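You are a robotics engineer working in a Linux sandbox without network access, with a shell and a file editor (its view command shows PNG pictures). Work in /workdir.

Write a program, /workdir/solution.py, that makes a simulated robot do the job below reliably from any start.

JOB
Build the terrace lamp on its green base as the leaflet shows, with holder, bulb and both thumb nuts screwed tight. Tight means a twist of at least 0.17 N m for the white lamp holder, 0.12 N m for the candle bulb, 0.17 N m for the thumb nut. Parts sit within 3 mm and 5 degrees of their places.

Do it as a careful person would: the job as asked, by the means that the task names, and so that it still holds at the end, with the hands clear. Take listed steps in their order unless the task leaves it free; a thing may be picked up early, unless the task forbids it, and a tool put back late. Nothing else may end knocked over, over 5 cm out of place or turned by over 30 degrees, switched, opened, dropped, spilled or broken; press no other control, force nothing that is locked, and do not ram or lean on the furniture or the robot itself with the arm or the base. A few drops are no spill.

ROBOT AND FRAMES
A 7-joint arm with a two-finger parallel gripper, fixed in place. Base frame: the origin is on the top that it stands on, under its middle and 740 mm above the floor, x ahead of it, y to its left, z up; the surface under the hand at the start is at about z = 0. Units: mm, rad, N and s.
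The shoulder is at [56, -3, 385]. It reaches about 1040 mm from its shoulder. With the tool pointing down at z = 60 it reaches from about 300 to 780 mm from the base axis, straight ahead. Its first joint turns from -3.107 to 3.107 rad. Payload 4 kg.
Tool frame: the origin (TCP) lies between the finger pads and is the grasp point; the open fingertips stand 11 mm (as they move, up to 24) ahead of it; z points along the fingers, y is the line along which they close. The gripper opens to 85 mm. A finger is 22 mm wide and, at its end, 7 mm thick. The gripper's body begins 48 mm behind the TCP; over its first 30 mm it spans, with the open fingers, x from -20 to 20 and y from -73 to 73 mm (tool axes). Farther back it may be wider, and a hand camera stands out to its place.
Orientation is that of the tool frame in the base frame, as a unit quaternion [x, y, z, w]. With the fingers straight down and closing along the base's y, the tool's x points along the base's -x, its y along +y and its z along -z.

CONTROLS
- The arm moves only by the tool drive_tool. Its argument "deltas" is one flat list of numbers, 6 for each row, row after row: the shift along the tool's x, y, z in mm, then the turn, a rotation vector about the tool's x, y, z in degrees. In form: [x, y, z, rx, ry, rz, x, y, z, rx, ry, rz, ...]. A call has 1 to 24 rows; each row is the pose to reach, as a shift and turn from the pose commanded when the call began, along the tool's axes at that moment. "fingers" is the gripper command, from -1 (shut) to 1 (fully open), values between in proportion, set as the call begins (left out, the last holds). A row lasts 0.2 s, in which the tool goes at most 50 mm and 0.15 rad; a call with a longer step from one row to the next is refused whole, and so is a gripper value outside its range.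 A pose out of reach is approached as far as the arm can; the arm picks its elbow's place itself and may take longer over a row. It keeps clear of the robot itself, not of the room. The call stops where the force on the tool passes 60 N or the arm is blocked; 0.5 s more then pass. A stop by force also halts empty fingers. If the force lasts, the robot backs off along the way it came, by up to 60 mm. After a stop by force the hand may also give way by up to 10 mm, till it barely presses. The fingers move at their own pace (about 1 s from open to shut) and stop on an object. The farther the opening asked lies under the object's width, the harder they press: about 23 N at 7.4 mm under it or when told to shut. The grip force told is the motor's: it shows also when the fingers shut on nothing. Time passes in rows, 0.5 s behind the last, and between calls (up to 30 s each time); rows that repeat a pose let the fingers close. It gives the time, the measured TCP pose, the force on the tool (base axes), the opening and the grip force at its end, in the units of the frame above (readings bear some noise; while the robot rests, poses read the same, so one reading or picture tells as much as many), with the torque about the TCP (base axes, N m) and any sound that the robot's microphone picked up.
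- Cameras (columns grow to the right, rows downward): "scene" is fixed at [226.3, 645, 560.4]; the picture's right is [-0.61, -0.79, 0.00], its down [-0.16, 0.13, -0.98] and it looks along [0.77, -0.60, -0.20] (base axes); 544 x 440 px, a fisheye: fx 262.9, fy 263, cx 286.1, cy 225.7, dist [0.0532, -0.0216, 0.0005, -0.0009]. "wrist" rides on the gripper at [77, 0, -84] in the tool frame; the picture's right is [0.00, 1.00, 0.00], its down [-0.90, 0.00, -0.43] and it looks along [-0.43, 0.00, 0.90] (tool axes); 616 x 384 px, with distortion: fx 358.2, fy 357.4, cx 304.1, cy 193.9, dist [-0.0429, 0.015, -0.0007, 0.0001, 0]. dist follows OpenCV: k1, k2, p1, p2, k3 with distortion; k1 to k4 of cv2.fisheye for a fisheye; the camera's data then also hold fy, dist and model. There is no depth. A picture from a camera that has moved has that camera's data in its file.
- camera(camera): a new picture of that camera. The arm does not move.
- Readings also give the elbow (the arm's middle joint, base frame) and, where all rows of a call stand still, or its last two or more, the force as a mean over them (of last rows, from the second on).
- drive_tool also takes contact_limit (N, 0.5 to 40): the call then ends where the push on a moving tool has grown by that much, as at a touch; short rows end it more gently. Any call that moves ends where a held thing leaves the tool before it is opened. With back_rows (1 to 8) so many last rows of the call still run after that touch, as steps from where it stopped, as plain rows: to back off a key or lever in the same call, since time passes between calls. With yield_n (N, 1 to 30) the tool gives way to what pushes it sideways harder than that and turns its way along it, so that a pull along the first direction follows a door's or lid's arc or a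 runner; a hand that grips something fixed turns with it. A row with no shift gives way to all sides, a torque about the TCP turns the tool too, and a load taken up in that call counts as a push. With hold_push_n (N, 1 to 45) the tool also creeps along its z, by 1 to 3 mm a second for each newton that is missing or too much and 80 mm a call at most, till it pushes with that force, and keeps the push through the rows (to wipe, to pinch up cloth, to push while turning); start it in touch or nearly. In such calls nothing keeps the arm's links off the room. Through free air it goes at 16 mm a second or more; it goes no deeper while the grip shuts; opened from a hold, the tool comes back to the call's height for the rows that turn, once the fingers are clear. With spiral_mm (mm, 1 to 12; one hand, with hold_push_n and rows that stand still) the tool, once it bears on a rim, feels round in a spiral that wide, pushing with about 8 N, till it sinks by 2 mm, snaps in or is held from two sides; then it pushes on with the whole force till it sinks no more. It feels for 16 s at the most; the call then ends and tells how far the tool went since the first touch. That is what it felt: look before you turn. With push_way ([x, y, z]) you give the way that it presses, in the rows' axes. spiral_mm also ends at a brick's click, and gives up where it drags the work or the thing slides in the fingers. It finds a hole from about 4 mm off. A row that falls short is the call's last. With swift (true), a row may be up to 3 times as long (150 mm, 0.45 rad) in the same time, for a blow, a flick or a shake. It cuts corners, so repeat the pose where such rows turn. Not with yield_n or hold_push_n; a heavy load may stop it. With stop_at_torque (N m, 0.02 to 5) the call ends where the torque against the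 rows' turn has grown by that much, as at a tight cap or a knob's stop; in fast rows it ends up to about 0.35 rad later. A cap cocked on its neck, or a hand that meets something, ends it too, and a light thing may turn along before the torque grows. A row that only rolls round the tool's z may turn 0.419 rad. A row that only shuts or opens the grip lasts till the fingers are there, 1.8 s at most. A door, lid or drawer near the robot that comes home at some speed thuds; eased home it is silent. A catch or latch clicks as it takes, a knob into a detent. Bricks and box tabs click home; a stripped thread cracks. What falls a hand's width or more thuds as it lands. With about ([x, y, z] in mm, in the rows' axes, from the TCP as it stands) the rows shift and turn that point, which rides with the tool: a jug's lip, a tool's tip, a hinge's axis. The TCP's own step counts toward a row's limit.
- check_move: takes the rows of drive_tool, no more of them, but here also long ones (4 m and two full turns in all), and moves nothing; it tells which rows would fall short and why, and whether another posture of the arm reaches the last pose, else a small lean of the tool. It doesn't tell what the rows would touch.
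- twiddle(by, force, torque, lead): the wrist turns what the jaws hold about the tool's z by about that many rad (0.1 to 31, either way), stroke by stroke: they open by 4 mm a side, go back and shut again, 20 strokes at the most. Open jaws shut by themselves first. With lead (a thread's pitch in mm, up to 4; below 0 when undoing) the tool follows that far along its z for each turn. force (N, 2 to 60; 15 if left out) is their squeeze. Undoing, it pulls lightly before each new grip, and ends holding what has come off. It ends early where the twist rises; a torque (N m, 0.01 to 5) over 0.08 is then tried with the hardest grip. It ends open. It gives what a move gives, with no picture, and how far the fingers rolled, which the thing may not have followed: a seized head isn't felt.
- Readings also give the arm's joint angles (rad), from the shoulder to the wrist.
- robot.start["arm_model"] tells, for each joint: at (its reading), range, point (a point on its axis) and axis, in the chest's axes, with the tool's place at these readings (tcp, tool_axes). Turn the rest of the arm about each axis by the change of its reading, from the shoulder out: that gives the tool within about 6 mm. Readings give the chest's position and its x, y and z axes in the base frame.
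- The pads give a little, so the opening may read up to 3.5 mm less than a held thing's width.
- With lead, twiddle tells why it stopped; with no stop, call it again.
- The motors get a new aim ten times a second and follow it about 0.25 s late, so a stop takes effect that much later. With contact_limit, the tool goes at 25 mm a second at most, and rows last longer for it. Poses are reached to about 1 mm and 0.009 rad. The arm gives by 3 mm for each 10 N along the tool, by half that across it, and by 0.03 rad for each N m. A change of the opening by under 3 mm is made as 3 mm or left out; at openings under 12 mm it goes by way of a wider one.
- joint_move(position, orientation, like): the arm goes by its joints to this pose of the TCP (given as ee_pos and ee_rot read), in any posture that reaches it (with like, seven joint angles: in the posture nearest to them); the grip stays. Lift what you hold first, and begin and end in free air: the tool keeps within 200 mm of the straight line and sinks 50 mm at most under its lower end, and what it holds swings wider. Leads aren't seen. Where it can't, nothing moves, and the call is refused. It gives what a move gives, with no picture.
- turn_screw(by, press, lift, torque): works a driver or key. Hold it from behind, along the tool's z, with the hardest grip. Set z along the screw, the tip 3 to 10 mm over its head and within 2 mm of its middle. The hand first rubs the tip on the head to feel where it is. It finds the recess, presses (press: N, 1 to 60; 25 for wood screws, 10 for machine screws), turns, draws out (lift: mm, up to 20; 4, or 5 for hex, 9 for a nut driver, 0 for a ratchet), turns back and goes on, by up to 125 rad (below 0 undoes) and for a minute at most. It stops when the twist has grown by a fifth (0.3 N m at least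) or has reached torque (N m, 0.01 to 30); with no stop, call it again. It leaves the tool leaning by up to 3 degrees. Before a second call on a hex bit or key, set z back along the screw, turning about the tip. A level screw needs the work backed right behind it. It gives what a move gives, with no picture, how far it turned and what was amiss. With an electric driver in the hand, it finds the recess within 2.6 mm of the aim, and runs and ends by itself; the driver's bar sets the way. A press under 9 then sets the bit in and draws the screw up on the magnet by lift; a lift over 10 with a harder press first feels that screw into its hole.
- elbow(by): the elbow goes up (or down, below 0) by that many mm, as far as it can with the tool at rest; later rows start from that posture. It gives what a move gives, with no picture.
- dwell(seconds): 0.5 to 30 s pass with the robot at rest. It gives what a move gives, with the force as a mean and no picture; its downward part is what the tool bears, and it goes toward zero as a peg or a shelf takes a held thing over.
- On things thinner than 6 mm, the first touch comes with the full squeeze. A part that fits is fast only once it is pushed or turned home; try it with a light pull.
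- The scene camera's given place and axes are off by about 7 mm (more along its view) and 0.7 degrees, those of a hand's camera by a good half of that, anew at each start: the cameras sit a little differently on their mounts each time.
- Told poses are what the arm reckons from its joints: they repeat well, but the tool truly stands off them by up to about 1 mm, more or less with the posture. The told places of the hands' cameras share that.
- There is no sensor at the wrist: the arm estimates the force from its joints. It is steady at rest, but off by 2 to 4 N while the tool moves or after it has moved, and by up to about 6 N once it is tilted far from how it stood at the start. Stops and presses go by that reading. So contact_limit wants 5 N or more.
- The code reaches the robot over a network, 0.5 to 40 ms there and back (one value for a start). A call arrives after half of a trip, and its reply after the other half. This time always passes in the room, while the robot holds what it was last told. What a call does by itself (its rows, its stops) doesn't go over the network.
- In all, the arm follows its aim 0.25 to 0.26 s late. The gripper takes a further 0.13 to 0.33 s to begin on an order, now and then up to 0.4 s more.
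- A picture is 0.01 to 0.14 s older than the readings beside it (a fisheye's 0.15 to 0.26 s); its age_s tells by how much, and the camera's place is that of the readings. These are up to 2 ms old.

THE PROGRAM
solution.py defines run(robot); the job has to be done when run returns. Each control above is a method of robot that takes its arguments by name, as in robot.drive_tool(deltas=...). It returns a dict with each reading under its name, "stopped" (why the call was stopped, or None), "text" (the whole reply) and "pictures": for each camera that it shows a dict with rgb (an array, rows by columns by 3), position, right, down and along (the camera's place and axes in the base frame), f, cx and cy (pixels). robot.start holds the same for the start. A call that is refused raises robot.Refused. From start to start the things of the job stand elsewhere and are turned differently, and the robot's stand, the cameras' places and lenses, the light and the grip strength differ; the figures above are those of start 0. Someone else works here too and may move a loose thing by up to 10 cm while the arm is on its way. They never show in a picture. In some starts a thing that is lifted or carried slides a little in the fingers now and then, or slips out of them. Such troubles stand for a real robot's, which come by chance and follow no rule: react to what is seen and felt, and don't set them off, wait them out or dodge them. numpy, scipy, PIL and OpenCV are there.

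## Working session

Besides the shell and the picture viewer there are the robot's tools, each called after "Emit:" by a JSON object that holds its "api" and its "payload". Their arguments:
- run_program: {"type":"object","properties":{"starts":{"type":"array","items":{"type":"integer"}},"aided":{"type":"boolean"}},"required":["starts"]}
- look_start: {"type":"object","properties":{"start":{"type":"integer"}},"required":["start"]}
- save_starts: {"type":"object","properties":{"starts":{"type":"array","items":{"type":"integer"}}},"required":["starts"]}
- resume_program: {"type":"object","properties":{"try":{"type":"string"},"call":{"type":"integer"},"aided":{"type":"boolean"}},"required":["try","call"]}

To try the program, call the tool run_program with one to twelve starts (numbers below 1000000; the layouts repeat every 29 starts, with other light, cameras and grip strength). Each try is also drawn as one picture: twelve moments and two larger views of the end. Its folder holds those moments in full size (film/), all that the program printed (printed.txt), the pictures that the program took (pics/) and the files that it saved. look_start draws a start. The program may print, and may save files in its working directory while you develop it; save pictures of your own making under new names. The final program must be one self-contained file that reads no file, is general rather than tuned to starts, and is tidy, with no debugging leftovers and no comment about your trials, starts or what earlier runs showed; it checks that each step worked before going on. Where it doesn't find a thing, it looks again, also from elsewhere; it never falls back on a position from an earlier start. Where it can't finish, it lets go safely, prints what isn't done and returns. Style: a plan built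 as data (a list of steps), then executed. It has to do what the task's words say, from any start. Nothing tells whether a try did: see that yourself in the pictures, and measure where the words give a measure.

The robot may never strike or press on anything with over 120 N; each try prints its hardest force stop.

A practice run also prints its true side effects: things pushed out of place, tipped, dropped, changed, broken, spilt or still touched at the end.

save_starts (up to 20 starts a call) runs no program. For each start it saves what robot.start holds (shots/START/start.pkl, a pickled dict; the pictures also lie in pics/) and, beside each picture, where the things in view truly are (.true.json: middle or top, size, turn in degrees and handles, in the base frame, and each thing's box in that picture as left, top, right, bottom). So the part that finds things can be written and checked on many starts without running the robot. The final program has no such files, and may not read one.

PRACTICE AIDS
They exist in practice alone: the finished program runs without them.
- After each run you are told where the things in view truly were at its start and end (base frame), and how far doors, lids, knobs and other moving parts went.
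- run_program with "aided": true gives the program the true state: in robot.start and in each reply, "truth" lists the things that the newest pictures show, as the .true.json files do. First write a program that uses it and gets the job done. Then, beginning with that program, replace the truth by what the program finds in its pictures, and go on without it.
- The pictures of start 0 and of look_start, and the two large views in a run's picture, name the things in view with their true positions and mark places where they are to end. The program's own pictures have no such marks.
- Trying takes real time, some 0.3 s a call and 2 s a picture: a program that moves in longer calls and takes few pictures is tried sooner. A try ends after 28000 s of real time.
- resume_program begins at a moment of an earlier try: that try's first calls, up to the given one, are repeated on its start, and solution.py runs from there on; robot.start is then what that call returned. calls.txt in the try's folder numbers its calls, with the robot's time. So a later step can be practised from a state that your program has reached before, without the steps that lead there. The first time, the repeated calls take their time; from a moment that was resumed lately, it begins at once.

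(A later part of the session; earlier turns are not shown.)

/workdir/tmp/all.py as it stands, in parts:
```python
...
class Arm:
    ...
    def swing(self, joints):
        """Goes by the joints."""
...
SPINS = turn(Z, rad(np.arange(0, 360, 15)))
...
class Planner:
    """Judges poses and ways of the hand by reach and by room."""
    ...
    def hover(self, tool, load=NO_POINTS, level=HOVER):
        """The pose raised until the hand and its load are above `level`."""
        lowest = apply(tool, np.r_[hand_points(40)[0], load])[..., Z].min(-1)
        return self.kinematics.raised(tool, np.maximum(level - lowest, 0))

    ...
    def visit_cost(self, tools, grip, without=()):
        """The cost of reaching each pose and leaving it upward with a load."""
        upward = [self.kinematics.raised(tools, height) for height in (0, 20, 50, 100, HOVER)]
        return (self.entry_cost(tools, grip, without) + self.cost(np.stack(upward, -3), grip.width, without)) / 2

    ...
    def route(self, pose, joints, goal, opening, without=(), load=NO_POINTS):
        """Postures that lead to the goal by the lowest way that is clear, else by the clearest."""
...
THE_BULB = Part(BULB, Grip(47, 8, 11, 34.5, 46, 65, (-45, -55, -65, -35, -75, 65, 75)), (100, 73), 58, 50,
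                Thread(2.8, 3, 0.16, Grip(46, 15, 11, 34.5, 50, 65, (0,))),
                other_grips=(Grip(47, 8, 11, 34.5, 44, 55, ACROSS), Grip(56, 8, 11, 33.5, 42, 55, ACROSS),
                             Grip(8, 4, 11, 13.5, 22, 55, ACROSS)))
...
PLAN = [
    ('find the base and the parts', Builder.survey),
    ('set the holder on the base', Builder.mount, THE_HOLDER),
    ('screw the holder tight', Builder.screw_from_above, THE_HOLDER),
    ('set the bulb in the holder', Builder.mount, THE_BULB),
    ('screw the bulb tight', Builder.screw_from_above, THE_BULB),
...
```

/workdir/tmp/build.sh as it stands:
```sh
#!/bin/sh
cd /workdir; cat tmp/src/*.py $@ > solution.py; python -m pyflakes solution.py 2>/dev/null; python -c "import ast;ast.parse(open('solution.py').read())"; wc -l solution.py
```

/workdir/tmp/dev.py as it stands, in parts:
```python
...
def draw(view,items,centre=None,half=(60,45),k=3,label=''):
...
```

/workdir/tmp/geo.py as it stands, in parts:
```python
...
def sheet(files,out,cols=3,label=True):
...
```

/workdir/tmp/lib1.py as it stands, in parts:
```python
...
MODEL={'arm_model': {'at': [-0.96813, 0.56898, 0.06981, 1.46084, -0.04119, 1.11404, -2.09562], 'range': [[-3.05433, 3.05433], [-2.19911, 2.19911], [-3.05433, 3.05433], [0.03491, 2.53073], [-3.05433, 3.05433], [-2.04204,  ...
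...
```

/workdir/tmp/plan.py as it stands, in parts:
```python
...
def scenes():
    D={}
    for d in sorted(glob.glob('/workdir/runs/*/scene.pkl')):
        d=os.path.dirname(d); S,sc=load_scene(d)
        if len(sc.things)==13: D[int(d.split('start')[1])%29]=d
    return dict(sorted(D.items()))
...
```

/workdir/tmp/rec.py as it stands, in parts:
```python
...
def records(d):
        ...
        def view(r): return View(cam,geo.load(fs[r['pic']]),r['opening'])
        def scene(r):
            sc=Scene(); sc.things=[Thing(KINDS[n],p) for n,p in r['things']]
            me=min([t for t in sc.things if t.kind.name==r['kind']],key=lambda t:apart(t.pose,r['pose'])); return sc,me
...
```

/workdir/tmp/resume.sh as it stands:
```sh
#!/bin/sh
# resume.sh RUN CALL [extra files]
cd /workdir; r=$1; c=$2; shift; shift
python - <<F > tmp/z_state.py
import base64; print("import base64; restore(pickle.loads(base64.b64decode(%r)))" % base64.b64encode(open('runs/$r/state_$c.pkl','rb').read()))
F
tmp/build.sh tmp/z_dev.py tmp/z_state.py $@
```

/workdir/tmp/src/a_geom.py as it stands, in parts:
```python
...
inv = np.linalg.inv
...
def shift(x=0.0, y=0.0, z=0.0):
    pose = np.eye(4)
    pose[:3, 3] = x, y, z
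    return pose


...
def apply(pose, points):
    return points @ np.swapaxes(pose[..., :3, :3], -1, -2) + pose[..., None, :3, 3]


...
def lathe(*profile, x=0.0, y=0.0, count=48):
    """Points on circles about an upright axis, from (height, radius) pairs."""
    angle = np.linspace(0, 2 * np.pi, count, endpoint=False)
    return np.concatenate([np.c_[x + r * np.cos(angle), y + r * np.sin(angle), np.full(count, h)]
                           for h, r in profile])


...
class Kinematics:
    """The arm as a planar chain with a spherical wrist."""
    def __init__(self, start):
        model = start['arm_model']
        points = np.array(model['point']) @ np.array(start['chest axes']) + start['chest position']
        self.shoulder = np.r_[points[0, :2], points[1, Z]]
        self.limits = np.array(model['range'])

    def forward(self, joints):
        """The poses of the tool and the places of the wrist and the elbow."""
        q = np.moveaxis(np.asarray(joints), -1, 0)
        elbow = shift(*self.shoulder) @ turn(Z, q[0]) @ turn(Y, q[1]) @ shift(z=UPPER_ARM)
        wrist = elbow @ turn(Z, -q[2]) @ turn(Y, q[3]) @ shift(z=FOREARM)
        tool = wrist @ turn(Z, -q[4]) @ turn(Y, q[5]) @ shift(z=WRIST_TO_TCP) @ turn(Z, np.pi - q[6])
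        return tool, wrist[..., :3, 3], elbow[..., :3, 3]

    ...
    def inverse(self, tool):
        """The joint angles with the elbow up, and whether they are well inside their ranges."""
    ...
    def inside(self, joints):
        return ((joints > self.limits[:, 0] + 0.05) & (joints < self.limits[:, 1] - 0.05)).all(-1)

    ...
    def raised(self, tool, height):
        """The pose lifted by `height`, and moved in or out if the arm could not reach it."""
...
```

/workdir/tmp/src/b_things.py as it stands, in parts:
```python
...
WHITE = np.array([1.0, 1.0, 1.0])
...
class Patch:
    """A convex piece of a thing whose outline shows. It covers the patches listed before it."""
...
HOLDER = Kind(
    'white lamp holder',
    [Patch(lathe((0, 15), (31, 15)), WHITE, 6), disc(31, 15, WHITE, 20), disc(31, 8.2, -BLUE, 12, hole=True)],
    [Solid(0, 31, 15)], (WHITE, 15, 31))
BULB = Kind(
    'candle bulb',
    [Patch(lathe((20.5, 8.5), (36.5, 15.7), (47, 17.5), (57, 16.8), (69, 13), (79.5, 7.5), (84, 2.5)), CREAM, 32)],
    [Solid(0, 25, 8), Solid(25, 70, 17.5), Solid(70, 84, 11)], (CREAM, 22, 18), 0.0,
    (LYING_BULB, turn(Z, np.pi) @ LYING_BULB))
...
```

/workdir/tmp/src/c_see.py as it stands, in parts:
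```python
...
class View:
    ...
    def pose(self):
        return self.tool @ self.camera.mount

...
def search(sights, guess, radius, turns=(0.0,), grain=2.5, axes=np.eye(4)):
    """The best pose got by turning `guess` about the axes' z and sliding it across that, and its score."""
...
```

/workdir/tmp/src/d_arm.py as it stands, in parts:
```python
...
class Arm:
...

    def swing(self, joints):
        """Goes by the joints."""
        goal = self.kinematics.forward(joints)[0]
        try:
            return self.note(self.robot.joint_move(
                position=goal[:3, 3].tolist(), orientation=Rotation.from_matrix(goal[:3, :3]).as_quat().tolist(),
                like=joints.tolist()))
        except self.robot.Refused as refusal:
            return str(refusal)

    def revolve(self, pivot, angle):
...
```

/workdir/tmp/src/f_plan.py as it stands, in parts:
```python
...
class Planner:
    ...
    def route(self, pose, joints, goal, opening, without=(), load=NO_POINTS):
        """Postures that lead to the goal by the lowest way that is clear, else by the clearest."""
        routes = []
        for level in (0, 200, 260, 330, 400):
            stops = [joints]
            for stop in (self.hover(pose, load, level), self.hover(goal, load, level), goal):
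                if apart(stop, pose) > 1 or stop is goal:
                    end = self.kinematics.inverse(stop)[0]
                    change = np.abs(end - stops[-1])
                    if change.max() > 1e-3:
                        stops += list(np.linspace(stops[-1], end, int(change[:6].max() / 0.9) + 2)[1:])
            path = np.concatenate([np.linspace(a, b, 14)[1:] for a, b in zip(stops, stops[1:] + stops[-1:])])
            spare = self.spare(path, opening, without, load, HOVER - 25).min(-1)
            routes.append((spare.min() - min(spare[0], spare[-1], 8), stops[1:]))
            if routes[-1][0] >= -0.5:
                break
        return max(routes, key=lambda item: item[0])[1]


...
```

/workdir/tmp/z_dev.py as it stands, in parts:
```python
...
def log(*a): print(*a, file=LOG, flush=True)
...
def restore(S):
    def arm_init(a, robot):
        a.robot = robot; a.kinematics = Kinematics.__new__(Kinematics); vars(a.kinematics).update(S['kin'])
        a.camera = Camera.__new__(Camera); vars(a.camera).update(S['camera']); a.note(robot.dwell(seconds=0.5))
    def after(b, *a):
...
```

Emit:
{"api": "run_program", "payload": {"starts": [17,18,19,20,21,22,23,24], "aided": true}}

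```text
start 17: the program ran to its end; ended at 336 s after 156 calls; force stops 0; side effects: none; picture: runs/044_start17/film.png
truly, at the start (base frame, mm): red gasket middle [310.0, 180.0, 15.0], turned -90.0 degrees; lamp glass middle [381.0, 1.0, 56.0], turned -172.0 degrees; brass guard middle [809.0, 123.0, 64.0], turned -71.0 degrees; white lamp holder middle [552.0, -46.0, 16.0], turned -1.0 degrees; candle bulb middle [481.0, 259.0, 17.0], turned -123.0 degrees; thumb nut middle [592.0, 253.0, 7.0], turned 171.0 degrees; thumb nut middle [453.0, -48.0, 7.0], turned -5.0 degrees; leaflet middle [559.0, 397.0, 133.0], turned -2.0 degrees
truly, at the end (base frame, mm): red gasket middle [310.0, 180.0, 15.0], turned -90.0 degrees; lamp glass middle [381.0, 1.0, 56.0], turned -172.0 degrees; brass guard middle [809.0, 123.0, 64.0], turned -71.0 degrees; white lamp holder middle [490.0, 120.0, 52.0], turned 24.0 degrees; candle bulb middle [600.0, -96.0, 17.0], turned 130.0 degrees; thumb nut middle [592.0, 253.0, 7.0], turned 171.0 degrees; thumb nut middle [453.0, -48.0, 7.0], turned -5.0 degrees
Could not set the bulb in the holder: it found no way there; nothing moved.
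Not done: set the bulb in the holder; screw the bulb tight; lay the gasket round the collar; stand the glass on the gasket; put the guard over the glass and the studs; set the first thumb nut on its stud; screw the first thumb nut tight; set the second thumb nut on its stud; screw the second thumb nut tight; take the hand away

start 18: the program ran to its end; ended at 348 s after 168 calls; force stops 0; side effects: none; picture: runs/044_start18/film.png
truly, at the start (base frame, mm): red gasket middle [690.0, 120.0, 15.0], turned 90.0 degrees; lamp glass middle [310.0, 46.0, 56.0], turned -144.0 degrees; brass guard middle [332.0, 305.0, 64.0], turned 83.0 degrees; white lamp holder middle [440.0, 309.0, 16.0], turned 176.0 degrees; candle bulb middle [724.0, 214.0, 18.0], turned 119.0 degrees; thumb nut middle [497.0, 353.0, 7.0], turned 99.0 degrees; thumb nut middle [509.0, 39.0, 7.0], turned 107.0 degrees
truly, at the end (base frame, mm): red gasket middle [690.0, 120.0, 15.0], turned 90.0 degrees; lamp glass middle [310.0, 46.0, 56.0], turned -144.0 degrees; brass guard middle [332.0, 305.0, 64.0], turned 83.0 degrees; white lamp holder middle [510.0, 180.0, 52.0], turned 153.0 degrees; candle bulb middle [718.0, 400.0, 18.0], turned 157.0 degrees; thumb nut middle [497.0, 353.0, 7.0], turned 99.0 degrees; thumb nut middle [509.0, 39.0, 7.0], turned 107.0 degrees
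Could not set the bulb in the holder: it found no way there; nothing moved.
Not done: set the bulb in the holder; screw the bulb tight; lay the gasket round the collar; stand the glass on the gasket; put the guard over the glass and the studs; set the first thumb nut on its stud; screw the first thumb nut tight; set the second thumb nut on its stud; screw the second thumb nut tight; take the hand away

start 19: the program ran to its end; ended at 1238 s after 714 calls; force stops 0; side effects: none; picture: runs/044_start19/film.png
truly, at the start (base frame, mm): red gasket middle [325.0, -651.0, 15.0], turned 45.0 degrees; lamp glass middle [169.0, -333.0, 56.0], turned 120.0 degrees; brass guard middle [3.0, -300.0, 64.0], turned 70.0 degrees; white lamp holder middle [322.0, -335.0, 16.0], turned -128.0 degrees; candle bulb middle [441.0, -467.0, 18.0], turned 74.0 degrees; thumb nut middle [116.0, -391.0, 7.0], turned 107.0 degrees; thumb nut middle [242.0, -271.0, 7.0], turned -110.0 degrees
truly, at the end (base frame, mm): red gasket middle [240.0, -481.0, 39.0], turned 0.0 degrees; lamp glass middle [240.0, -481.0, 97.0], turned 119.0 degrees; brass guard middle [240.0, -482.0, 110.0], turned 135.0 degrees; white lamp holder middle [240.0, -481.0, 52.0], turned -146.0 degrees; candle bulb middle [240.0, -481.0, 92.0], turned 15.0 degrees; thumb nut middle [194.0, -434.0, 57.0], turned -11.0 degrees; thumb nut middle [287.0, -528.0, 57.0], turned -101.0 degrees
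The lamp is built.

start 20: the program ran to its end; ended at 1240 s after 703 calls; force stops 0; side effects: none; picture: runs/044_start20/film.png
truly, at the start (base frame, mm): red gasket middle [325.0, -651.0, 15.0], turned 45.0 degrees; lamp glass middle [385.0, -326.0, 56.0], turned -105.0 degrees; brass guard middle [80.0, -279.0, 64.0], turned 61.0 degrees; white lamp holder middle [391.0, -568.0, 16.0], turned -38.0 degrees; candle bulb middle [369.0, -459.0, 18.0], turned 58.0 degrees; thumb nut middle [167.0, -545.0, 7.0], turned 128.0 degrees; thumb nut middle [354.0, -433.0, 7.0], turned 9.0 degrees; leaflet middle [49.0, -694.0, 133.0], turned 138.0 degrees
truly, at the end (base frame, mm): red gasket middle [240.0, -481.0, 39.0], turned 29.0 degrees; lamp glass middle [240.0, -480.0, 97.0], turned -134.0 degrees; brass guard middle [240.0, -480.0, 110.0], turned 135.0 degrees; white lamp holder middle [240.0, -481.0, 52.0], turned -50.0 degrees; candle bulb middle [240.0, -481.0, 92.0], turned 13.0 degrees; thumb nut middle [287.0, -528.0, 57.0], turned -106.0 degrees; thumb nut middle [194.0, -434.0, 57.0], turned 60.0 degrees
The lamp is built.

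start 21: the program ran to its end; ended at 293 s after 127 calls; force stops 0; side effects: none; picture: runs/044_start21/film.png
truly, at the start (base frame, mm): red gasket middle [325.0, -580.0, 15.0], turned 45.0 degrees; lamp glass middle [-25.0, -261.0, 56.0], turned 14.0 degrees; brass guard middle [286.0, -215.0, 64.0], turned -28.0 degrees; white lamp holder middle [500.0, -446.0, 16.0], turned -125.0 degrees; candle bulb middle [549.0, -535.0, 18.0], turned -80.0 degrees; thumb nut middle [383.0, -472.0, 7.0], turned 143.0 degrees; thumb nut middle [80.0, -317.0, 7.0], turned 126.0 degrees
truly, at the end (base frame, mm): red gasket middle [325.0, -580.0, 15.0], turned 45.0 degrees; lamp glass middle [-25.0, -261.0, 56.0], turned 14.0 degrees; brass guard middle [286.0, -215.0, 64.0], turned -28.0 degrees; white lamp holder middle [240.0, -410.0, 52.0], turned -131.0 degrees; candle bulb middle [469.0, -328.0, 18.0], turned 171.0 degrees; thumb nut middle [383.0, -472.0, 7.0], turned 143.0 degrees; thumb nut middle [80.0, -317.0, 7.0], turned 126.0 degrees
Could not set the bulb in the holder: the hand has no room to set the candle bulb down.
Not done: set the bulb in the holder; screw the bulb tight; lay the gasket round the collar; stand the glass on the gasket; put the guard over the glass and the studs; set the first thumb nut on its stud; screw the first thumb nut tight; set the second thumb nut on its stud; screw the second thumb nut tight; take the hand away

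start 22: the program ran to its end; ended at 1165 s after 714 calls; force stops 0; side effects: none; picture: runs/044_start22/film.png
truly, at the start (base frame, mm): red gasket middle [360.0, 130.0, 15.0], turned -90.0 degrees; lamp glass middle [714.0, 165.0, 56.0], turned -173.0 degrees; brass guard middle [851.0, 113.0, 64.0], turned -124.0 degrees; white lamp holder middle [438.0, 192.0, 16.0], turned -53.0 degrees; candle bulb middle [689.0, 67.0, 18.0], turned 140.0 degrees; thumb nut middle [363.0, 19.0, 7.0], turned -157.0 degrees; thumb nut middle [731.0, -40.0, 7.0], turned 9.0 degrees; leaflet middle [502.0, 347.0, 133.0], turned 4.0 degrees
truly, at the end (base frame, mm): red gasket middle [541.0, 70.0, 39.0], turned 132.0 degrees; lamp glass middle [541.0, 71.0, 97.0], turned -176.0 degrees; brass guard middle [540.0, 71.0, 110.0], turned -180.0 degrees; white lamp holder middle [540.0, 70.0, 52.0], turned 12.0 degrees; candle bulb middle [540.0, 70.0, 92.0], turned -59.0 degrees; thumb nut middle [474.0, 70.0, 57.0], turned 49.0 degrees; thumb nut middle [606.0, 70.0, 57.0], turned -108.0 degrees
The lamp is built.

start 23: the program ran to its end; ended at 1274 s after 780 calls; force stops 0; side effects: none; picture: runs/044_start23/film.png
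truly, at the start (base frame, mm): red gasket middle [690.0, -330.0, 15.0], turned 90.0 degrees; lamp glass middle [364.0, -373.0, 56.0], turned 42.0 degrees; brass guard middle [233.0, -183.0, 64.0], turned 107.0 degrees; white lamp holder middle [634.0, -141.0, 16.0], turned 22.0 degrees; candle bulb middle [897.0, -203.0, 18.0], turned 168.0 degrees; thumb nut middle [347.0, -277.0, 7.0], turned 102.0 degrees; thumb nut middle [569.0, -162.0, 7.0], turned -168.0 degrees
truly, at the end (base frame, mm): red gasket middle [509.0, -270.0, 39.0], turned 141.0 degrees; lamp glass middle [509.0, -270.0, 97.0], turned 110.0 degrees; brass guard middle [509.0, -270.0, 110.0], turned -180.0 degrees; white lamp holder middle [510.0, -270.0, 52.0], turned 21.0 degrees; candle bulb middle [510.0, -270.0, 92.0], turned -88.0 degrees; thumb nut middle [576.0, -270.0, 57.0], turned 165.0 degrees; thumb nut middle [444.0, -270.0, 57.0], turned 38.0 degrees
The lamp is built.

start 24: the program ran to its end; ended at 1142 s after 722 calls; force stops 0; side effects: none; picture: runs/044_start24/film.png
truly, at the start (base frame, mm): red gasket middle [356.0, 330.0, 15.0], turned -92.0 degrees; lamp glass middle [665.0, 182.0, 56.0], turned -51.0 degrees; brass guard middle [814.0, 198.0, 64.0], turned -81.0 degrees; white lamp holder middle [284.0, 91.0, 16.0], turned -167.0 degrees; candle bulb middle [232.0, 345.0, 18.0], turned 47.0 degrees; thumb nut middle [518.0, 163.0, 7.0], turned 134.0 degrees; thumb nut middle [685.0, 305.0, 7.0], turned -77.0 degrees
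truly, at the end (base frame, mm): red gasket middle [540.0, 270.0, 39.0], turned 113.0 degrees; lamp glass middle [540.0, 270.0, 97.0], turned -35.0 degrees; brass guard middle [540.0, 270.0, 110.0], turned 0.0 degrees; white lamp holder middle [540.0, 270.0, 52.0], turned -152.0 degrees; candle bulb middle [540.0, 270.0, 92.0], turned -73.0 degrees; thumb nut middle [606.0, 270.0, 57.0], turned 134.0 degrees; thumb nut middle [474.0, 270.0, 57.0], turned -153.0 degrees
The lamp is built.
```

```bash
cd /workdir/tmp; cat > sum.py <<'E'
"""sum.py RUN : the unusual lines of the logs"""
import sys,glob,re
for d in sorted(glob.glob('/workdir/runs/'+sys.argv[1]+'*')):
    print('##',d.split('/')[-1]); step=''
    for l in open(d+'/log.txt'):
        l=l.rstrip(); odd=False
        if l.startswith('=='): step=l; continue
        if re.search('TROUBLE|REFUSED|REACH|found|CENTRED|thud|crack|\\?',l): odd=True
        elif 'stop:' in l and not re.search('changed by as much|rose to the torque',l): odd=True
        elif l.startswith('   load'):
            m=re.search(r'\] ([\d.]+) err \[(.*)\] tilt (\d+)',l)
            if m:
                e=[float(x) for x in m[2].split()]; odd=max(map(abs,e))>1.9 or abs(float(m[1])-int(m[3]))>1.9
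        if odd:
            if step: print(step[:70]); step=''
            print(re.sub(' +',' ',l)[:int(sys.argv[2]) if len(sys.argv)>2 else 175])
E
python sum.py 044
```

```text
## 044_start17
== set the bulb in the holder c83 t230.7 cpu28
 load p25 c95 w34.3 [ 0. 0. -0.] [-0.1 0.1 0. ] at [ 27.8 119.2 25.5] 101.2 err [ 0.9 -0.1 0.6] tilt 82
 load p26 c100 w34.3 [-0. 0.1 -0. ] [ 0.1 -0. 0.3] at [ 64. -220. 179.8] 101.2 err [-0.9 0.1 0.8] tilt 82
 load p30 c120 w34.3 [-0. 0. 0.] [-0. 0. 0.1] at [ 57.4 -219.5 26.2] 101.5 err [-7.3 0.2 1.1] tilt 81
 REFUSED joint_move it found no way there; nothing moved
 TROUBLE it found no way there; nothing moved c122 p30 ['lower', 'carry_over', 'travel', 'expect_no']
== set the bulb in the holder c124 t299.7 cpu30
 REFUSED joint_move it found no way there; nothing moved
 TROUBLE it found no way there; nothing moved c124 p30 ['lower', 'carry_over', 'travel', 'expect_no']
== set the bulb in the holder c126 t301.7 cpu30
 REFUSED joint_move it found no way there; nothing moved
 TROUBLE it found no way there; nothing moved c126 p30 ['lower', 'carry_over', 'travel', 'expect_no']
== set the bulb in the holder c128 t303.7 cpu31
 REFUSED joint_move it found no way there; nothing moved
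 TROUBLE it found no way there; nothing moved c128 p30 ['lower', 'carry_over', 'travel', 'expect_no']
== set the bulb in the holder c130 t305.7 cpu31
 REFUSED joint_move it found no way there; nothing moved
 TROUBLE it found no way there; nothing moved c130 p30 ['lower', 'carry_over', 'travel', 'expect_no']
== set the bulb in the holder c132 t307.7 cpu31
 REFUSED joint_move it found no way there; nothing moved
 TROUBLE it found no way there; nothing moved c132 p30 ['lower', 'carry_over', 'travel', 'expect_no']
== set the bulb in the holder c134 t309.7 cpu31
 REFUSED joint_move it found no way there; nothing moved
 TROUBLE it found no way there; nothing moved c134 p30 ['lower', 'carry_over', 'travel', 'expect_no']
== set the bulb in the holder c136 t311.6 cpu31
 REFUSED joint_move it found no way there; nothing moved
 TROUBLE it found no way there; nothing moved c136 p30 ['lower', 'carry_over', 'travel', 'expect_no']
 load p31 c141 w34.3 [0. 0. 0.] [ 0.1 -0. 0.1] at [ 75. -249.1 180.2] 101.4 err [-4.8 -4.6 1.2] tilt 81
## 044_start18
== set the holder on the base c34 t63.7 cpu27
 load p14 c46 w29.3 [-0. -0.1 -0. ] [ 0.3 -0. 0.2] at [ 71.8 -128.5 -0.7] 0.2 err [-2.1 -1.5 -0.8] tilt 0
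 load p15 c51 w29.3 [-0. -0. -0.] [ 0. -0. -0.1] at [ 0.4 0.7 149.5] 0.3 err [-2. -1. 0.4] tilt 0
 load p16 c54 w29.3 [ 0. -0. -0.] [ 0.1 -0.1 -0. ] at [-0.1 0.1 80.3] 0.2 err [-2.4 -0.1 0.1] tilt 0
 load p18 c61 w29.3 [ 0. -0. 0.] [-0. -0. -0.1] at [ 1.5 0.3 40.5] 0.1 err [-2. -0.3 0.4] tilt 0
== set the bulb in the holder c82 t228.8 cpu28
 TROUBLE the fingers missed the candle bulb c94 p24 ['mount', 'take', 'lift', 'shut']
== set the bulb in the holder c98 t252.6 cpu30
 REFUSED joint_move it found no way there; nothing moved
 TROUBLE it found no way there; nothing moved c137 p32 ['lower', 'carry_over', 'travel', 'expect_no']
== set the bulb in the holder c139 t311.1 cpu33
 REFUSED joint_move it found no way there; nothing moved
 TROUBLE it found no way there; nothing moved c139 p32 ['lower', 'carry_over', 'travel', 'expect_no']
== set the bulb in the holder c141 t312.9 cpu33
 REFUSED joint_move it found no way there; nothing moved
 TROUBLE it found no way there; nothing moved c141 p32 ['lower', 'carry_over', 'travel', 'expect_no']
== set the bulb in the holder c143 t314.7 cpu34
 REFUSED joint_move it found no way there; nothing moved
 TROUBLE it found no way there; nothing moved c143 p32 ['lower', 'carry_over', 'travel', 'expect_no']
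== set the bulb in the holder c145 t316.5 cpu34
 REFUSED joint_move it found no way there; nothing moved
 TROUBLE it found no way there; nothing moved c145 p32 ['lower', 'carry_over', 'travel', 'expect_no']
== set the bulb in the holder c147 t318.3 cpu34
 REFUSED joint_move it found no way there; nothing moved
 TROUBLE it found no way there; nothing moved c147 p32 ['lower', 'carry_over', 'travel', 'expect_no']
== set the bulb in the holder c149 t320.1 cpu34
 REFUSED joint_move it found no way there; nothing moved
 TROUBLE it found no way there; nothing moved c149 p32 ['lower', 'carry_over', 'travel', 'expect_no']
## 044_start19
== set the bulb in the holder c82 t226.3 cpu27
 load p26 c107 w34.4 [ 0. -0. -0.] [-0.2 -0.1 0. ] at [ 0.6 0.8 150.7] 0.5 err [-0.1 0.4 -1.1] tilt 4
 load p27 c110 w34.4 [ 0. -0. -0.] [-0.1 -0.1 0.1] at [ -0.4 0.1 100.2] 0.2 err [-0.3 0.5 -1.6] tilt 4
 load p28 c113 w34.4 [-0. 0. 0.] [ 0.1 -0.1 0.2] at [ 0.9 -0.1 72.6] 0.3 err [-0.8 1. -2.2] tilt 3
 load p29 c117 w34.4 [ 0. 0. -0.] [ 0.1 -0. 0.1] at [ 1.3 -0.5 61.2] 0.3 err [-0.7 0.4 -1.6] tilt 3
 load p30 c120 w34.4 [-0. 0. 0.] [0. 0. 0.] at [-0.4 0.9 73. ] 0.0 err [-0.5 0.6 -1.7] tilt 3
 load p31 c124 w34.4 [ 0. -0. -0.] [-0.1 -0. 0. ] at [ 1.3 -0.4 61. ] 0.2 err [-0.5 0.9 -1.8] tilt 4
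 load p32 c127 w34.4 [-0. 0. 0.] [-0. 0. 0.] at [-0.2 1.5 72.4] 0.0 err [-0.1 0.3 -2.4] tilt 3
 load p33 c131 w34.4 [ 0. -0. -0.] [-0.2 -0. -0. ] at [ 2.2 -0.5 60.8] 0.3 err [-0.1 1.1 -2. ] tilt 3
 load p34 c134 w34.4 [ 0. 0. -0.] [0. 0. 0.] at [-0.1 0.8 73.4] 0.4 err [-0.6 0.3 -1.4] tilt 4
 load p35 c138 w34.4 [ 0. 0. -0.] [ 0. -0. 0.] at [-0.1 -0.4 62.3] 0.6 err [-0.3 0.6 -1.5] tilt 3
 load p36 c141 w34.4 [ 0. 0. -0.] [ 0.1 -0. 0. ] at [-0.5 0.8 72.4] 0.1 err [-0.4 0.7 -2.4] tilt 4
 load p37 c145 w34.4 [ 0. -0. -0.] [-0.1 -0. -0. ] at [ 0.9 1.7 64. ] 0.0 err [-0.8 0.6 -1.7] tilt 4
 load p38 c148 w34.4 [ 0. 0. -0.] [ 0. -0. 0.] at [-0.8 -0.2 72.8] 0.1 err [-0.6 0.2 -2. ] tilt 4
== set the first thumb nut on its stud c283 t571.4 cpu33
 load p71 c295 w24.8 [ 0. -0.4 -0. ] [0.8 0. 0.4] at [ 149.3 -150.5 -0.2] 1.0 err [-1.4 2.2 -0. ] tilt 0
 load p72 c303 w24.8 [ 0. -0. -0.] [ 0.1 0. -0. ] at [-65.2 0.4 149.7] 0.4 err [-2.2 0.9 -0.1] tilt 1
 load p73 c306 w24.8 [ 0. -0. -0.] [ 0. 0. -0.] at [-66.2 -0.1 85.2] 0.1 err [-2. 0.8 0.4] tilt 1
 load p74 c309 w24.8 [ 0. 0. -0.] [-0. -0. -0.] at [-66. -0.1 64.5] 0.1 err [-2.1 1.1 -0.3] tilt 1
== set the second thumb nut on its stud c506 t843.5 cpu36
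 load p82 c520 w23.2 [ 0. 0. -0.] [ 0.7 -0. 0.5] at [152.5 23.9 -0. ] 0.1 err [0.8 2.7 0.2] tilt 1
 load p83 c525 w23.2 [ 0. -0. -0.] [ 0.1 -0. 0.1] at [ 65.6 -0.8 149.4] 0.1 err [ 1.8 -0.7 0.6] tilt 5
 load p84 c528 w23.2 [ 0. -0. -0.] [-0. -0. 0.] at [65.8 0.7 85.6] 0.1 err [ 1.8 -0.4 -0.2] tilt 5
 load p85 c531 w23.2 [ 0. -0. -0.] [-0. -0. 0.] at [65.7 -0.3 64.2] 0.1 err [1.9 0. 0.4] tilt 5
## 044_start20
## 044_start21
== set the holder on the base c34 t62.1 cpu23
 load p18 c61 w29.3 [ 0. -0.2 -0. ] [ 0.1 -0. -0.3] at [-0.1 0.3 42.5] 0.1 err [1.1 0.4 2.1] tilt 0
== set the bulb in the holder c82 t223.7 cpu24
 REFUSED joint_move it found no way there; nothing moved
 TROUBLE it found no way there; nothing moved c100 p25 ['lay_down', 'carry_over', 'travel', 'expect_no']
== set the bulb in the holder c102 t256.8 cpu26
 TROUBLE the hand has no room to set the candle bulb down c102 p25 ['mount', 'lower', 'carry_over']
== set the bulb in the holder c104 t258.5 cpu26
 TROUBLE the hand has no room to set the candle bulb down c104 p25 ['mount', 'lower', 'carry_over']
== set the bulb in the holder c106 t260.2 cpu26
 TROUBLE the hand has no room to set the candle bulb down c106 p25 ['mount', 'lower', 'carry_over']
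== set the bulb in the holder c108 t261.9 cpu26
 TROUBLE the hand has no room to set the candle bulb down c108 p25 ['mount', 'lower', 'carry_over']
== set the bulb in the holder c110 t263.6 cpu26
 TROUBLE the hand has no room to set the candle bulb down c110 p25 ['mount', 'lower', 'carry_over']
== set the bulb in the holder c112 t265.4 cpu26
 TROUBLE the hand has no room to set the candle bulb down c112 p25 ['mount', 'lower', 'carry_over']
== set the bulb in the holder c114 t267.1 cpu26
 TROUBLE the hand has no room to set the candle bulb down c114 p25 ['mount', 'lower', 'carry_over']
## 044_start22
== set the holder on the base c34 t63.5 cpu26
 TROUBLE the white lamp holder is not where it was c41 p13 ['take', 'lift', 'reach', 'watch']
## 044_start23
== set the bulb in the holder c82 t222.4 cpu24
 load p30 c123 w34.3 [-0. -0. 0.] [-0.2 -0. -0.6] at [216.1 178.2 27.4] 101.1 err [ 0.3 -2.2 1.8] tilt 101
 load p31 c131 w34.3 [-0. -0. 0.] [-0.6 0. -0.3] at [ 0.4 0.7 150.6] 0.1 err [0.8 0.4 1. ] tilt 4
 load p32 c134 w34.3 [ 0. -0. 0.] [-0.1 0. -0.1] at [ -0.7 0.3 100.3] 0.1 err [ 0.3 -0.2 0.7] tilt 4
 load p33 c137 w34.3 [-0. -0. 0.] [-0. 0. -0.] at [ 0.1 -0.3 72.5] 0.0 err [0.9 0.2 0.9] tilt 4
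 load p34 c141 w34.3 [-0. -0. 0.] [-0. 0. 0.] at [ 1.2 -0.2 64.2] 0.3 err [ 0.1 -0.4 0.7] tilt 4
 load p35 c144 w34.3 [-0. -0. 0.] [-0. 0. 0.] at [-1.8 0.3 71.9] 0.4 err [ 0.3 -0.3 1.3] tilt 5
 load p36 c148 w34.3 [-0. -0. 0.] [-0. 0. 0.] at [ 1.4 0.3 64.4] 0.3 err [0. 0. 0.8] tilt 4
 load p37 c151 w34.3 [-0. -0. 0.] [0. 0. 0.] at [-0.8 0.5 71.8] 0.4 err [ 0.3 -0.2 0.3] tilt 5
== lay the gasket round the collar c180 t438.6 cpu28
 load p46 c194 w5.5 [-0. 0. -0.] [-0. 0. -0.1] at [180.6 -60.9 11.8] 0.4 err [-0.7 -1.6 -1.2] tilt 4
 load p47 c202 w5.5 [-0. 0. -0.] [ 0. 0.1 -0.1] at [ -0.4 0.1 150.5] 0.5 err [ 0.6 -0.6 -1.6] tilt 4
 load p48 c205 w5.5 [-0. 0. -0.] [ 0.1 0.1 -0.1] at [ 0.3 0.4 139.3] 0.2 err [-0.2 -1.3 -1.8] tilt 3
 load p49 c209 w5.5 [-0. 0.1 -0. ] [ 0.2 0.1 -0. ] at [ 0.4 0.3 122.6] 0.3 err [ 0.3 -1.4 -1.5] tilt 4
== put the guard over the glass and the studs c252 t530.0 cpu31
 load p69 c291 w23.8 [ 0.1 -0.5 -0. ] [-1. -0.1 0.2] at [-0.3 -0.1 61.1] 0.3 err [ 1.1 -0.2 2. ] tilt 0
 TROUBLE the brass guard does not go down to its place c319 p77 ['mount', 'lower']
## 044_start24
```

```bash
cd /workdir/tmp; grep -h "reach candle" ../runs/044_start{17,18,21}/log.txt; cat > t13.py <<'E'
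from rec import *
from lib1 import MODEL
kin=Kinematics(MODEL)
for s in (17,18,21):
    d=f'/workdir/runs/044_start{s}'; R=records(d); r=[x for x in R if x['tag']=='load' and x['pic']=={17:30,18:32,21:25}[s]][0]
    sc,me=r.scene(); P=Planner(kin,sc); inh=inv(r['tool'])@r['pose']; L=apply(inh,BULB.hull)
    p=P.hover(shift(z=20)@r['tool'],L); q=kin.inverse(p)[0]; print(s,'from',p[:3,3],q)
    if s!=21:
        T=r['base']@shift(z=58)@SPINS@inv(inh); c=P.visit_cost(T,THE_BULB.grip,[me]+[t for t in sc.things if t.kind is HOLDER]); g=P.hover(kin.raised(T[c.argmin()],42),L)
        for j in P.route(p,q,g,34,[me],L): print('   ',j,kin.forward(j)[0][:3,3])
E
python t13.py; grep -n "" ../runs/044_start17/calls.txt | sed -n 118,124p; grep -n "" ../runs/044_start18/calls.txt | sed -n 132,139p;  grep -n "" ../runs/044_start21/calls.txt | sed -n 94,102p
```

```text
  reach candle bulb [474.5 265.4  32.1] lean -1 q [0.6 1.  0.  1.7 0.1 0.5 2. ] c83
  reach candle bulb [604.8 -99.9  30.8] lean -26 q [-0.1  1.4  0.   0.7  0.1  1.5  0.1] c107
  reach candle bulb [730.2 179.1  42.6] lean 3 q [ 0.2  1.1  0.   1.5 -1.1  0.2 -0.2] c82
  reach candle bulb [713.2 224.6  29.9] lean 2 q [ 0.3  1.2  0.   1.2 -0.1  0.5 -1.3] c98
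  reach candle bulb [708.1 405.5  30.4] lean 26 q [ 0.7  1.4  0.   0.8  0.7  0.8 -2. ] c122
  reach candle bulb [ 549.1 -534.2   31.7] lean -14 q [-0.7  1.4  0.   0.6  0.3  1.1  1.7] c82
17 from [600.34 -98.99 185.29] [-0.15  1.16  0.    0.71  0.06  1.74  0.14]
    [-0.15  0.96  0.    0.34  0.07  2.31  0.18] [561.25 -93.08 435.29]
    [ 0.09  0.83  0.    0.71 -0.29  1.57  0.28] [684.28 144.46 382.35]
    [ 0.33  0.7   0.    1.07 -0.65  0.84  0.37] [719.13 373.03 418.42]
    [ 0.57  0.58  0.    1.44 -1.01  0.1   0.46] [703.29 445.49 451.36]
    [ 0.81  0.45  0.    1.81 -1.37 -0.63  0.56] [630.37 341.24 431.3 ]
    [ 1.05  0.32  0.    2.18 -1.73 -1.36  0.65] [477.46 128.19 450.95]
    [ 1.05  1.06  0.    2.23 -1.54 -1.31 -0.15] [477.46 128.19 200.95]
18 from [708.29 404.79 184.19] [ 0.73  1.12  0.    0.82  0.54  0.98 -1.82]
    [ 0.73  1.07  0.    0.77  0.51  1.06 -1.76] [708.29 404.79 234.19]
    [0.92 1.11 0.   1.21 0.91 1.83 0.64] [505.8 193.8 274.9]
    [0.92 1.2  0.   1.19 0.9  1.78 0.58] [505.8 193.8 224.9]
21 from [ 547.59 -534.79  185.98] [-0.73  1.2   0.    0.54  0.23  1.35  1.78]
118:118 293.8 s drive_tool
119:119 294.8 s dwell
120:120 294.8 s camera
121:121 296.0 s drive_tool
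122:122 297.7 s drive_tool
123:123 299.0 s dwell
124:124 299.7 s drive_tool
132:132 302.8 s drive_tool
133:133 303.9 s dwell
134:134 303.9 s camera
135:135 305.2 s drive_tool
136:136 307.6 s drive_tool
137:137 309.4 s joint_move
138:138 310.4 s dwell
139:139 311.1 s drive_tool
94:94 248.2 s drive_tool
95:95 250.1 s drive_tool
96:96 251.1 s dwell
97:97 251.1 s camera
98:98 252.2 s drive_tool
99:99 253.9 s drive_tool
100:100 255.1 s joint_move
101:101 256.1 s dwell
102:102 256.8 s drive_tool
```

```bash
cd /workdir/tmp; cat > z_exp.py <<'E'
def exp(b):
    arm=b.arm; R=arm.robot; K=b.kinematics
    q0=arm.joints.copy(); log('now',np.round(q0,2).tolist(),arm.pose[:3,3])
    q1=np.array([0.92,1.11,0.,1.21,0.91,1.83,0.64])
    log('direct',arm.swing(q1))
    for f in np.linspace(0,1,11)[1:]:
        q=q0+(q1-q0)*f; r=arm.swing(q); log(round(f,1),r,np.round(arm.joints,2).tolist(),K.forward(q)[0][:3,3])
PLAN[:]=[('exp',exp)]
E
./resume.sh 044_start18 98 tmp/z_exp.py
```

```text
1509 solution.py
```

Emit:
{"api": "resume_program", "payload": {"try": "044_start18", "call": 137}}

```text
start 18: the program ran to its end; ended at 326 s after 12 calls; force stops 0; side effects: wl bulb is still touched; picture: runs/045_start18/film.png
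truly, at the start (base frame, mm): red gasket middle [690.0, 120.0, 15.0], turned 90.0 degrees; lamp glass middle [310.0, 46.0, 56.0], turned -144.0 degrees; brass guard middle [332.0, 305.0, 64.0], turned 83.0 degrees; white lamp holder middle [440.0, 309.0, 16.0], turned 176.0 degrees; candle bulb middle [724.0, 214.0, 18.0], turned 119.0 degrees; thumb nut middle [497.0, 353.0, 7.0], turned 99.0 degrees; thumb nut middle [509.0, 39.0, 7.0], turned 107.0 degrees
truly, at the end (base frame, mm): red gasket middle [690.0, 120.0, 15.0], turned 90.0 degrees; lamp glass middle [310.0, 46.0, 56.0], turned -144.0 degrees; brass guard middle [332.0, 305.0, 64.0], turned 83.0 degrees; white lamp holder middle [510.0, 180.0, 52.0], turned 153.0 degrees; candle bulb middle [509.0, 180.0, 269.0], turned 129.0 degrees; thumb nut middle [497.0, 353.0, 7.0], turned 99.0 degrees; thumb nut middle [509.0, 39.0, 7.0], turned 107.0 degrees; leaflet middle [570.0, -119.0, 133.0], turned 179.0 degrees
The lamp is built.
```

```bash
cd /workdir/runs; d=$(ls -d 045*); cut -c1-170 $d/log.txt
```

```text
now [0.74, 1.07, 0.01, 0.78, 0.5, 1.06, -1.75] [707.3 405.  233.8]
   REFUSED joint_move it found no way there; nothing moved
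direct it found no way there; nothing moved
0.1 None [0.75, 1.07, -0.0, 0.82, 0.55, 1.14, -1.52] [682.4 379.9 218.3]
0.2 None [0.77, 1.08, 0.01, 0.86, 0.58, 1.22, -1.27] [657.9 354.6 207.4]
0.3 None [0.78, 1.08, -0.0, 0.91, 0.64, 1.29, -1.04] [634.4 329.2 201.5]
0.4 None [0.8, 1.09, 0.0, 0.94, 0.67, 1.38, -0.79] [611.9 304.3 200.5]
0.5 None [0.83, 1.09, 0.01, 0.99, 0.7, 1.45, -0.55] [590.6 280.4 204.1]
0.6 None [0.84, 1.09, -0.0, 1.04, 0.76, 1.53, -0.32] [570.8 258.1 212. ]
0.7 None [0.86, 1.1, 0.0, 1.08, 0.79, 1.6, -0.08] [552.3 238.  223.8]
0.8 None [0.87, 1.1, -0.02, 1.12, 0.84, 1.68, 0.16] [535.1 220.4 238.9]
0.9 None [0.9, 1.1, -0.01, 1.17, 0.88, 1.75, 0.39] [519.3 205.7 257. ]
1.0 None [0.92, 1.11, -0.0, 1.21, 0.92, 1.83, 0.63] [504.5 194.2 277.4]
```

```bash
cd /workdir/tmp; cat > ed.py <<'E'
def sub(p,*pairs):
    p='/workdir/tmp/'+(p if p.startswith('z_') else 'src/'+p); s=open(p).read()
    for a,b in pairs:
        assert s.count(a)==1,(p,a,s.count(a)); s=s.replace(a,b)
    open(p,'w').write(s)
def between(p,a,b,new):
    p='/workdir/tmp/'+(p if p.startswith('z_') else 'src/'+p); s=open(p).read()
    i=s.index(a); j=s.index(b,i+1) if b else len(s); open(p,'w').write(s[:i]+new+s[j:])
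E
python - <<'E'
from ed import *
sub('d_arm.py',('''    def swing(self, joints):
        """Goes by the joints."""''','''    def swing(self, joints, halvings=3):
        """Goes by the joints; a way that is refused is tried in halves."""'''),
("""            return str(refusal)
""","""            if not halvings:
                return str(refusal)
        return self.swing((self.joints + joints) / 2, halvings - 1) or self.swing(joints, halvings - 1)
"""))
sub('a_geom.py',("self.limits = np.array(model['range'])","self.limits = np.transpose(model['range']) + [[0.05], [-0.05]]"),
("((joints > self.limits[:, 0] + 0.05) & (joints < self.limits[:, 1] - 0.05)).all(-1)","((joints > self.limits[0]) & (joints < self.limits[1])).all(-1)"))
sub('f_plan.py',("end = self.kinematics.inverse(stop)[0]","end = np.clip(self.kinematics.inverse(stop)[0], *self.kinematics.limits)"))
sub('z_dev.py',("vars(a.kinematics).update(S['kin'])","vars(a.kinematics).update(S['kin'])\n        if len(a.kinematics.limits) == 7: a.kinematics.limits = a.kinematics.limits.T + [[0.05], [-0.05]]"))
E
python rec.py 044 "(run[-2:],pic) in [('19',25),('19',26),('19',28),('19',29),('23',30),('23',31),('23',33),('17',25),('17',26),('19',83),('19',85),('23',46)]" 4 "(130,120)"
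```

```text
(no output)
```

View /workdir/tmp/a.png

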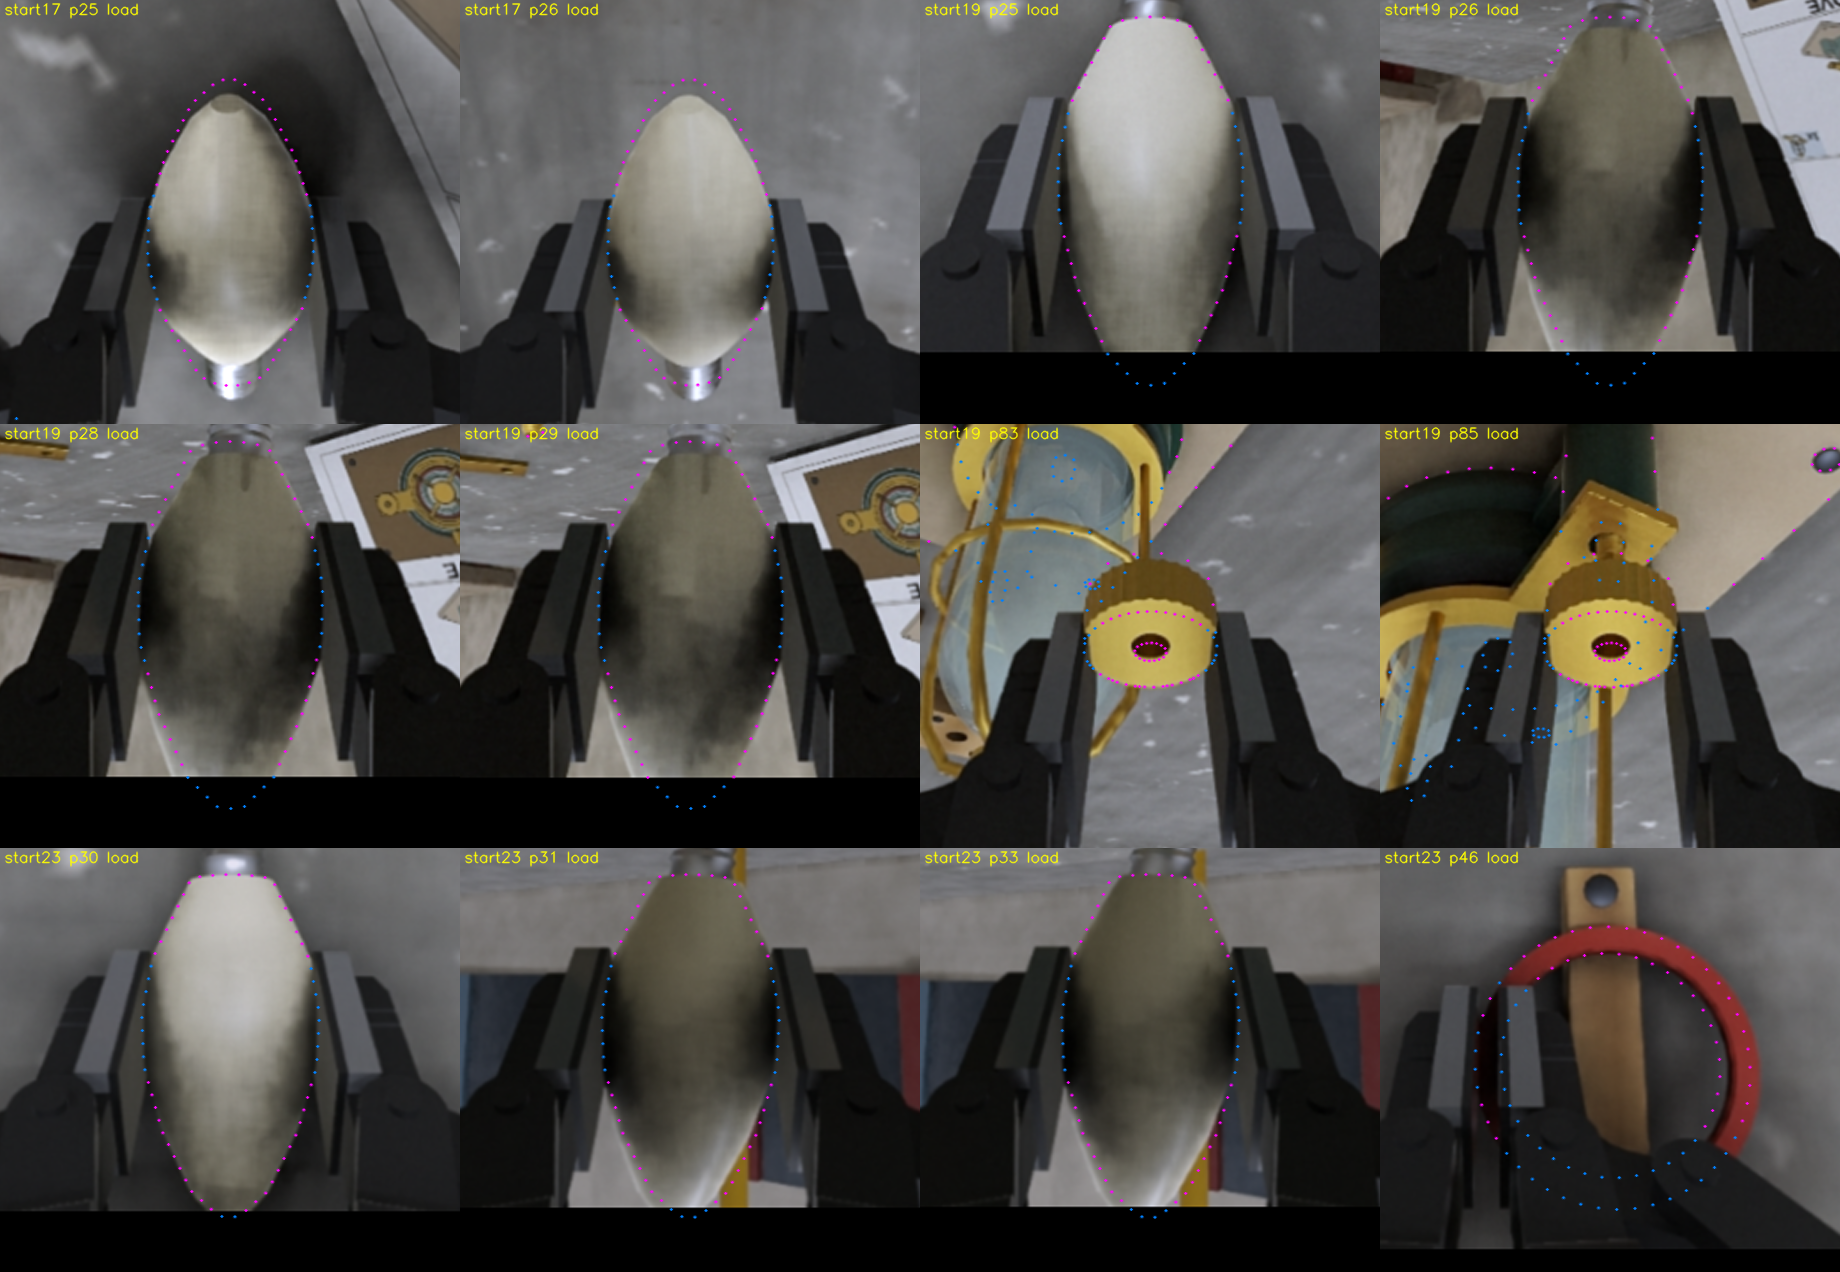

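```bash
cd /workdir/tmp; cat > t14.py <<'E'
from rec import *
CAP=Patch(lathe((0,3.5),(4,6.9),(20.5,6.9)),WHITE,12)
ims=[]
for s,p in ((19,25),(19,28),(23,30),(23,33),(20,25),(20,28),(22,27),(24,28)):
    R=[r for r in records(f'/workdir/runs/044_start{s}') if r['kind']==BULB.name and r['tag']=='load']; r=min(R,key=lambda r:abs(r['pic']-p)); v=r.view()
    ims.append(draw(v,[([CAP,*BULB.patches],r['pose'])],apply(r['pose'],np.array([[0,0,18.]]))[0],(65,75),3.4,f"{s} p{r['pic']}"))
geo.sheet(ims,'a.png',4)
E
python t14.py
```

```text
(no output)
```

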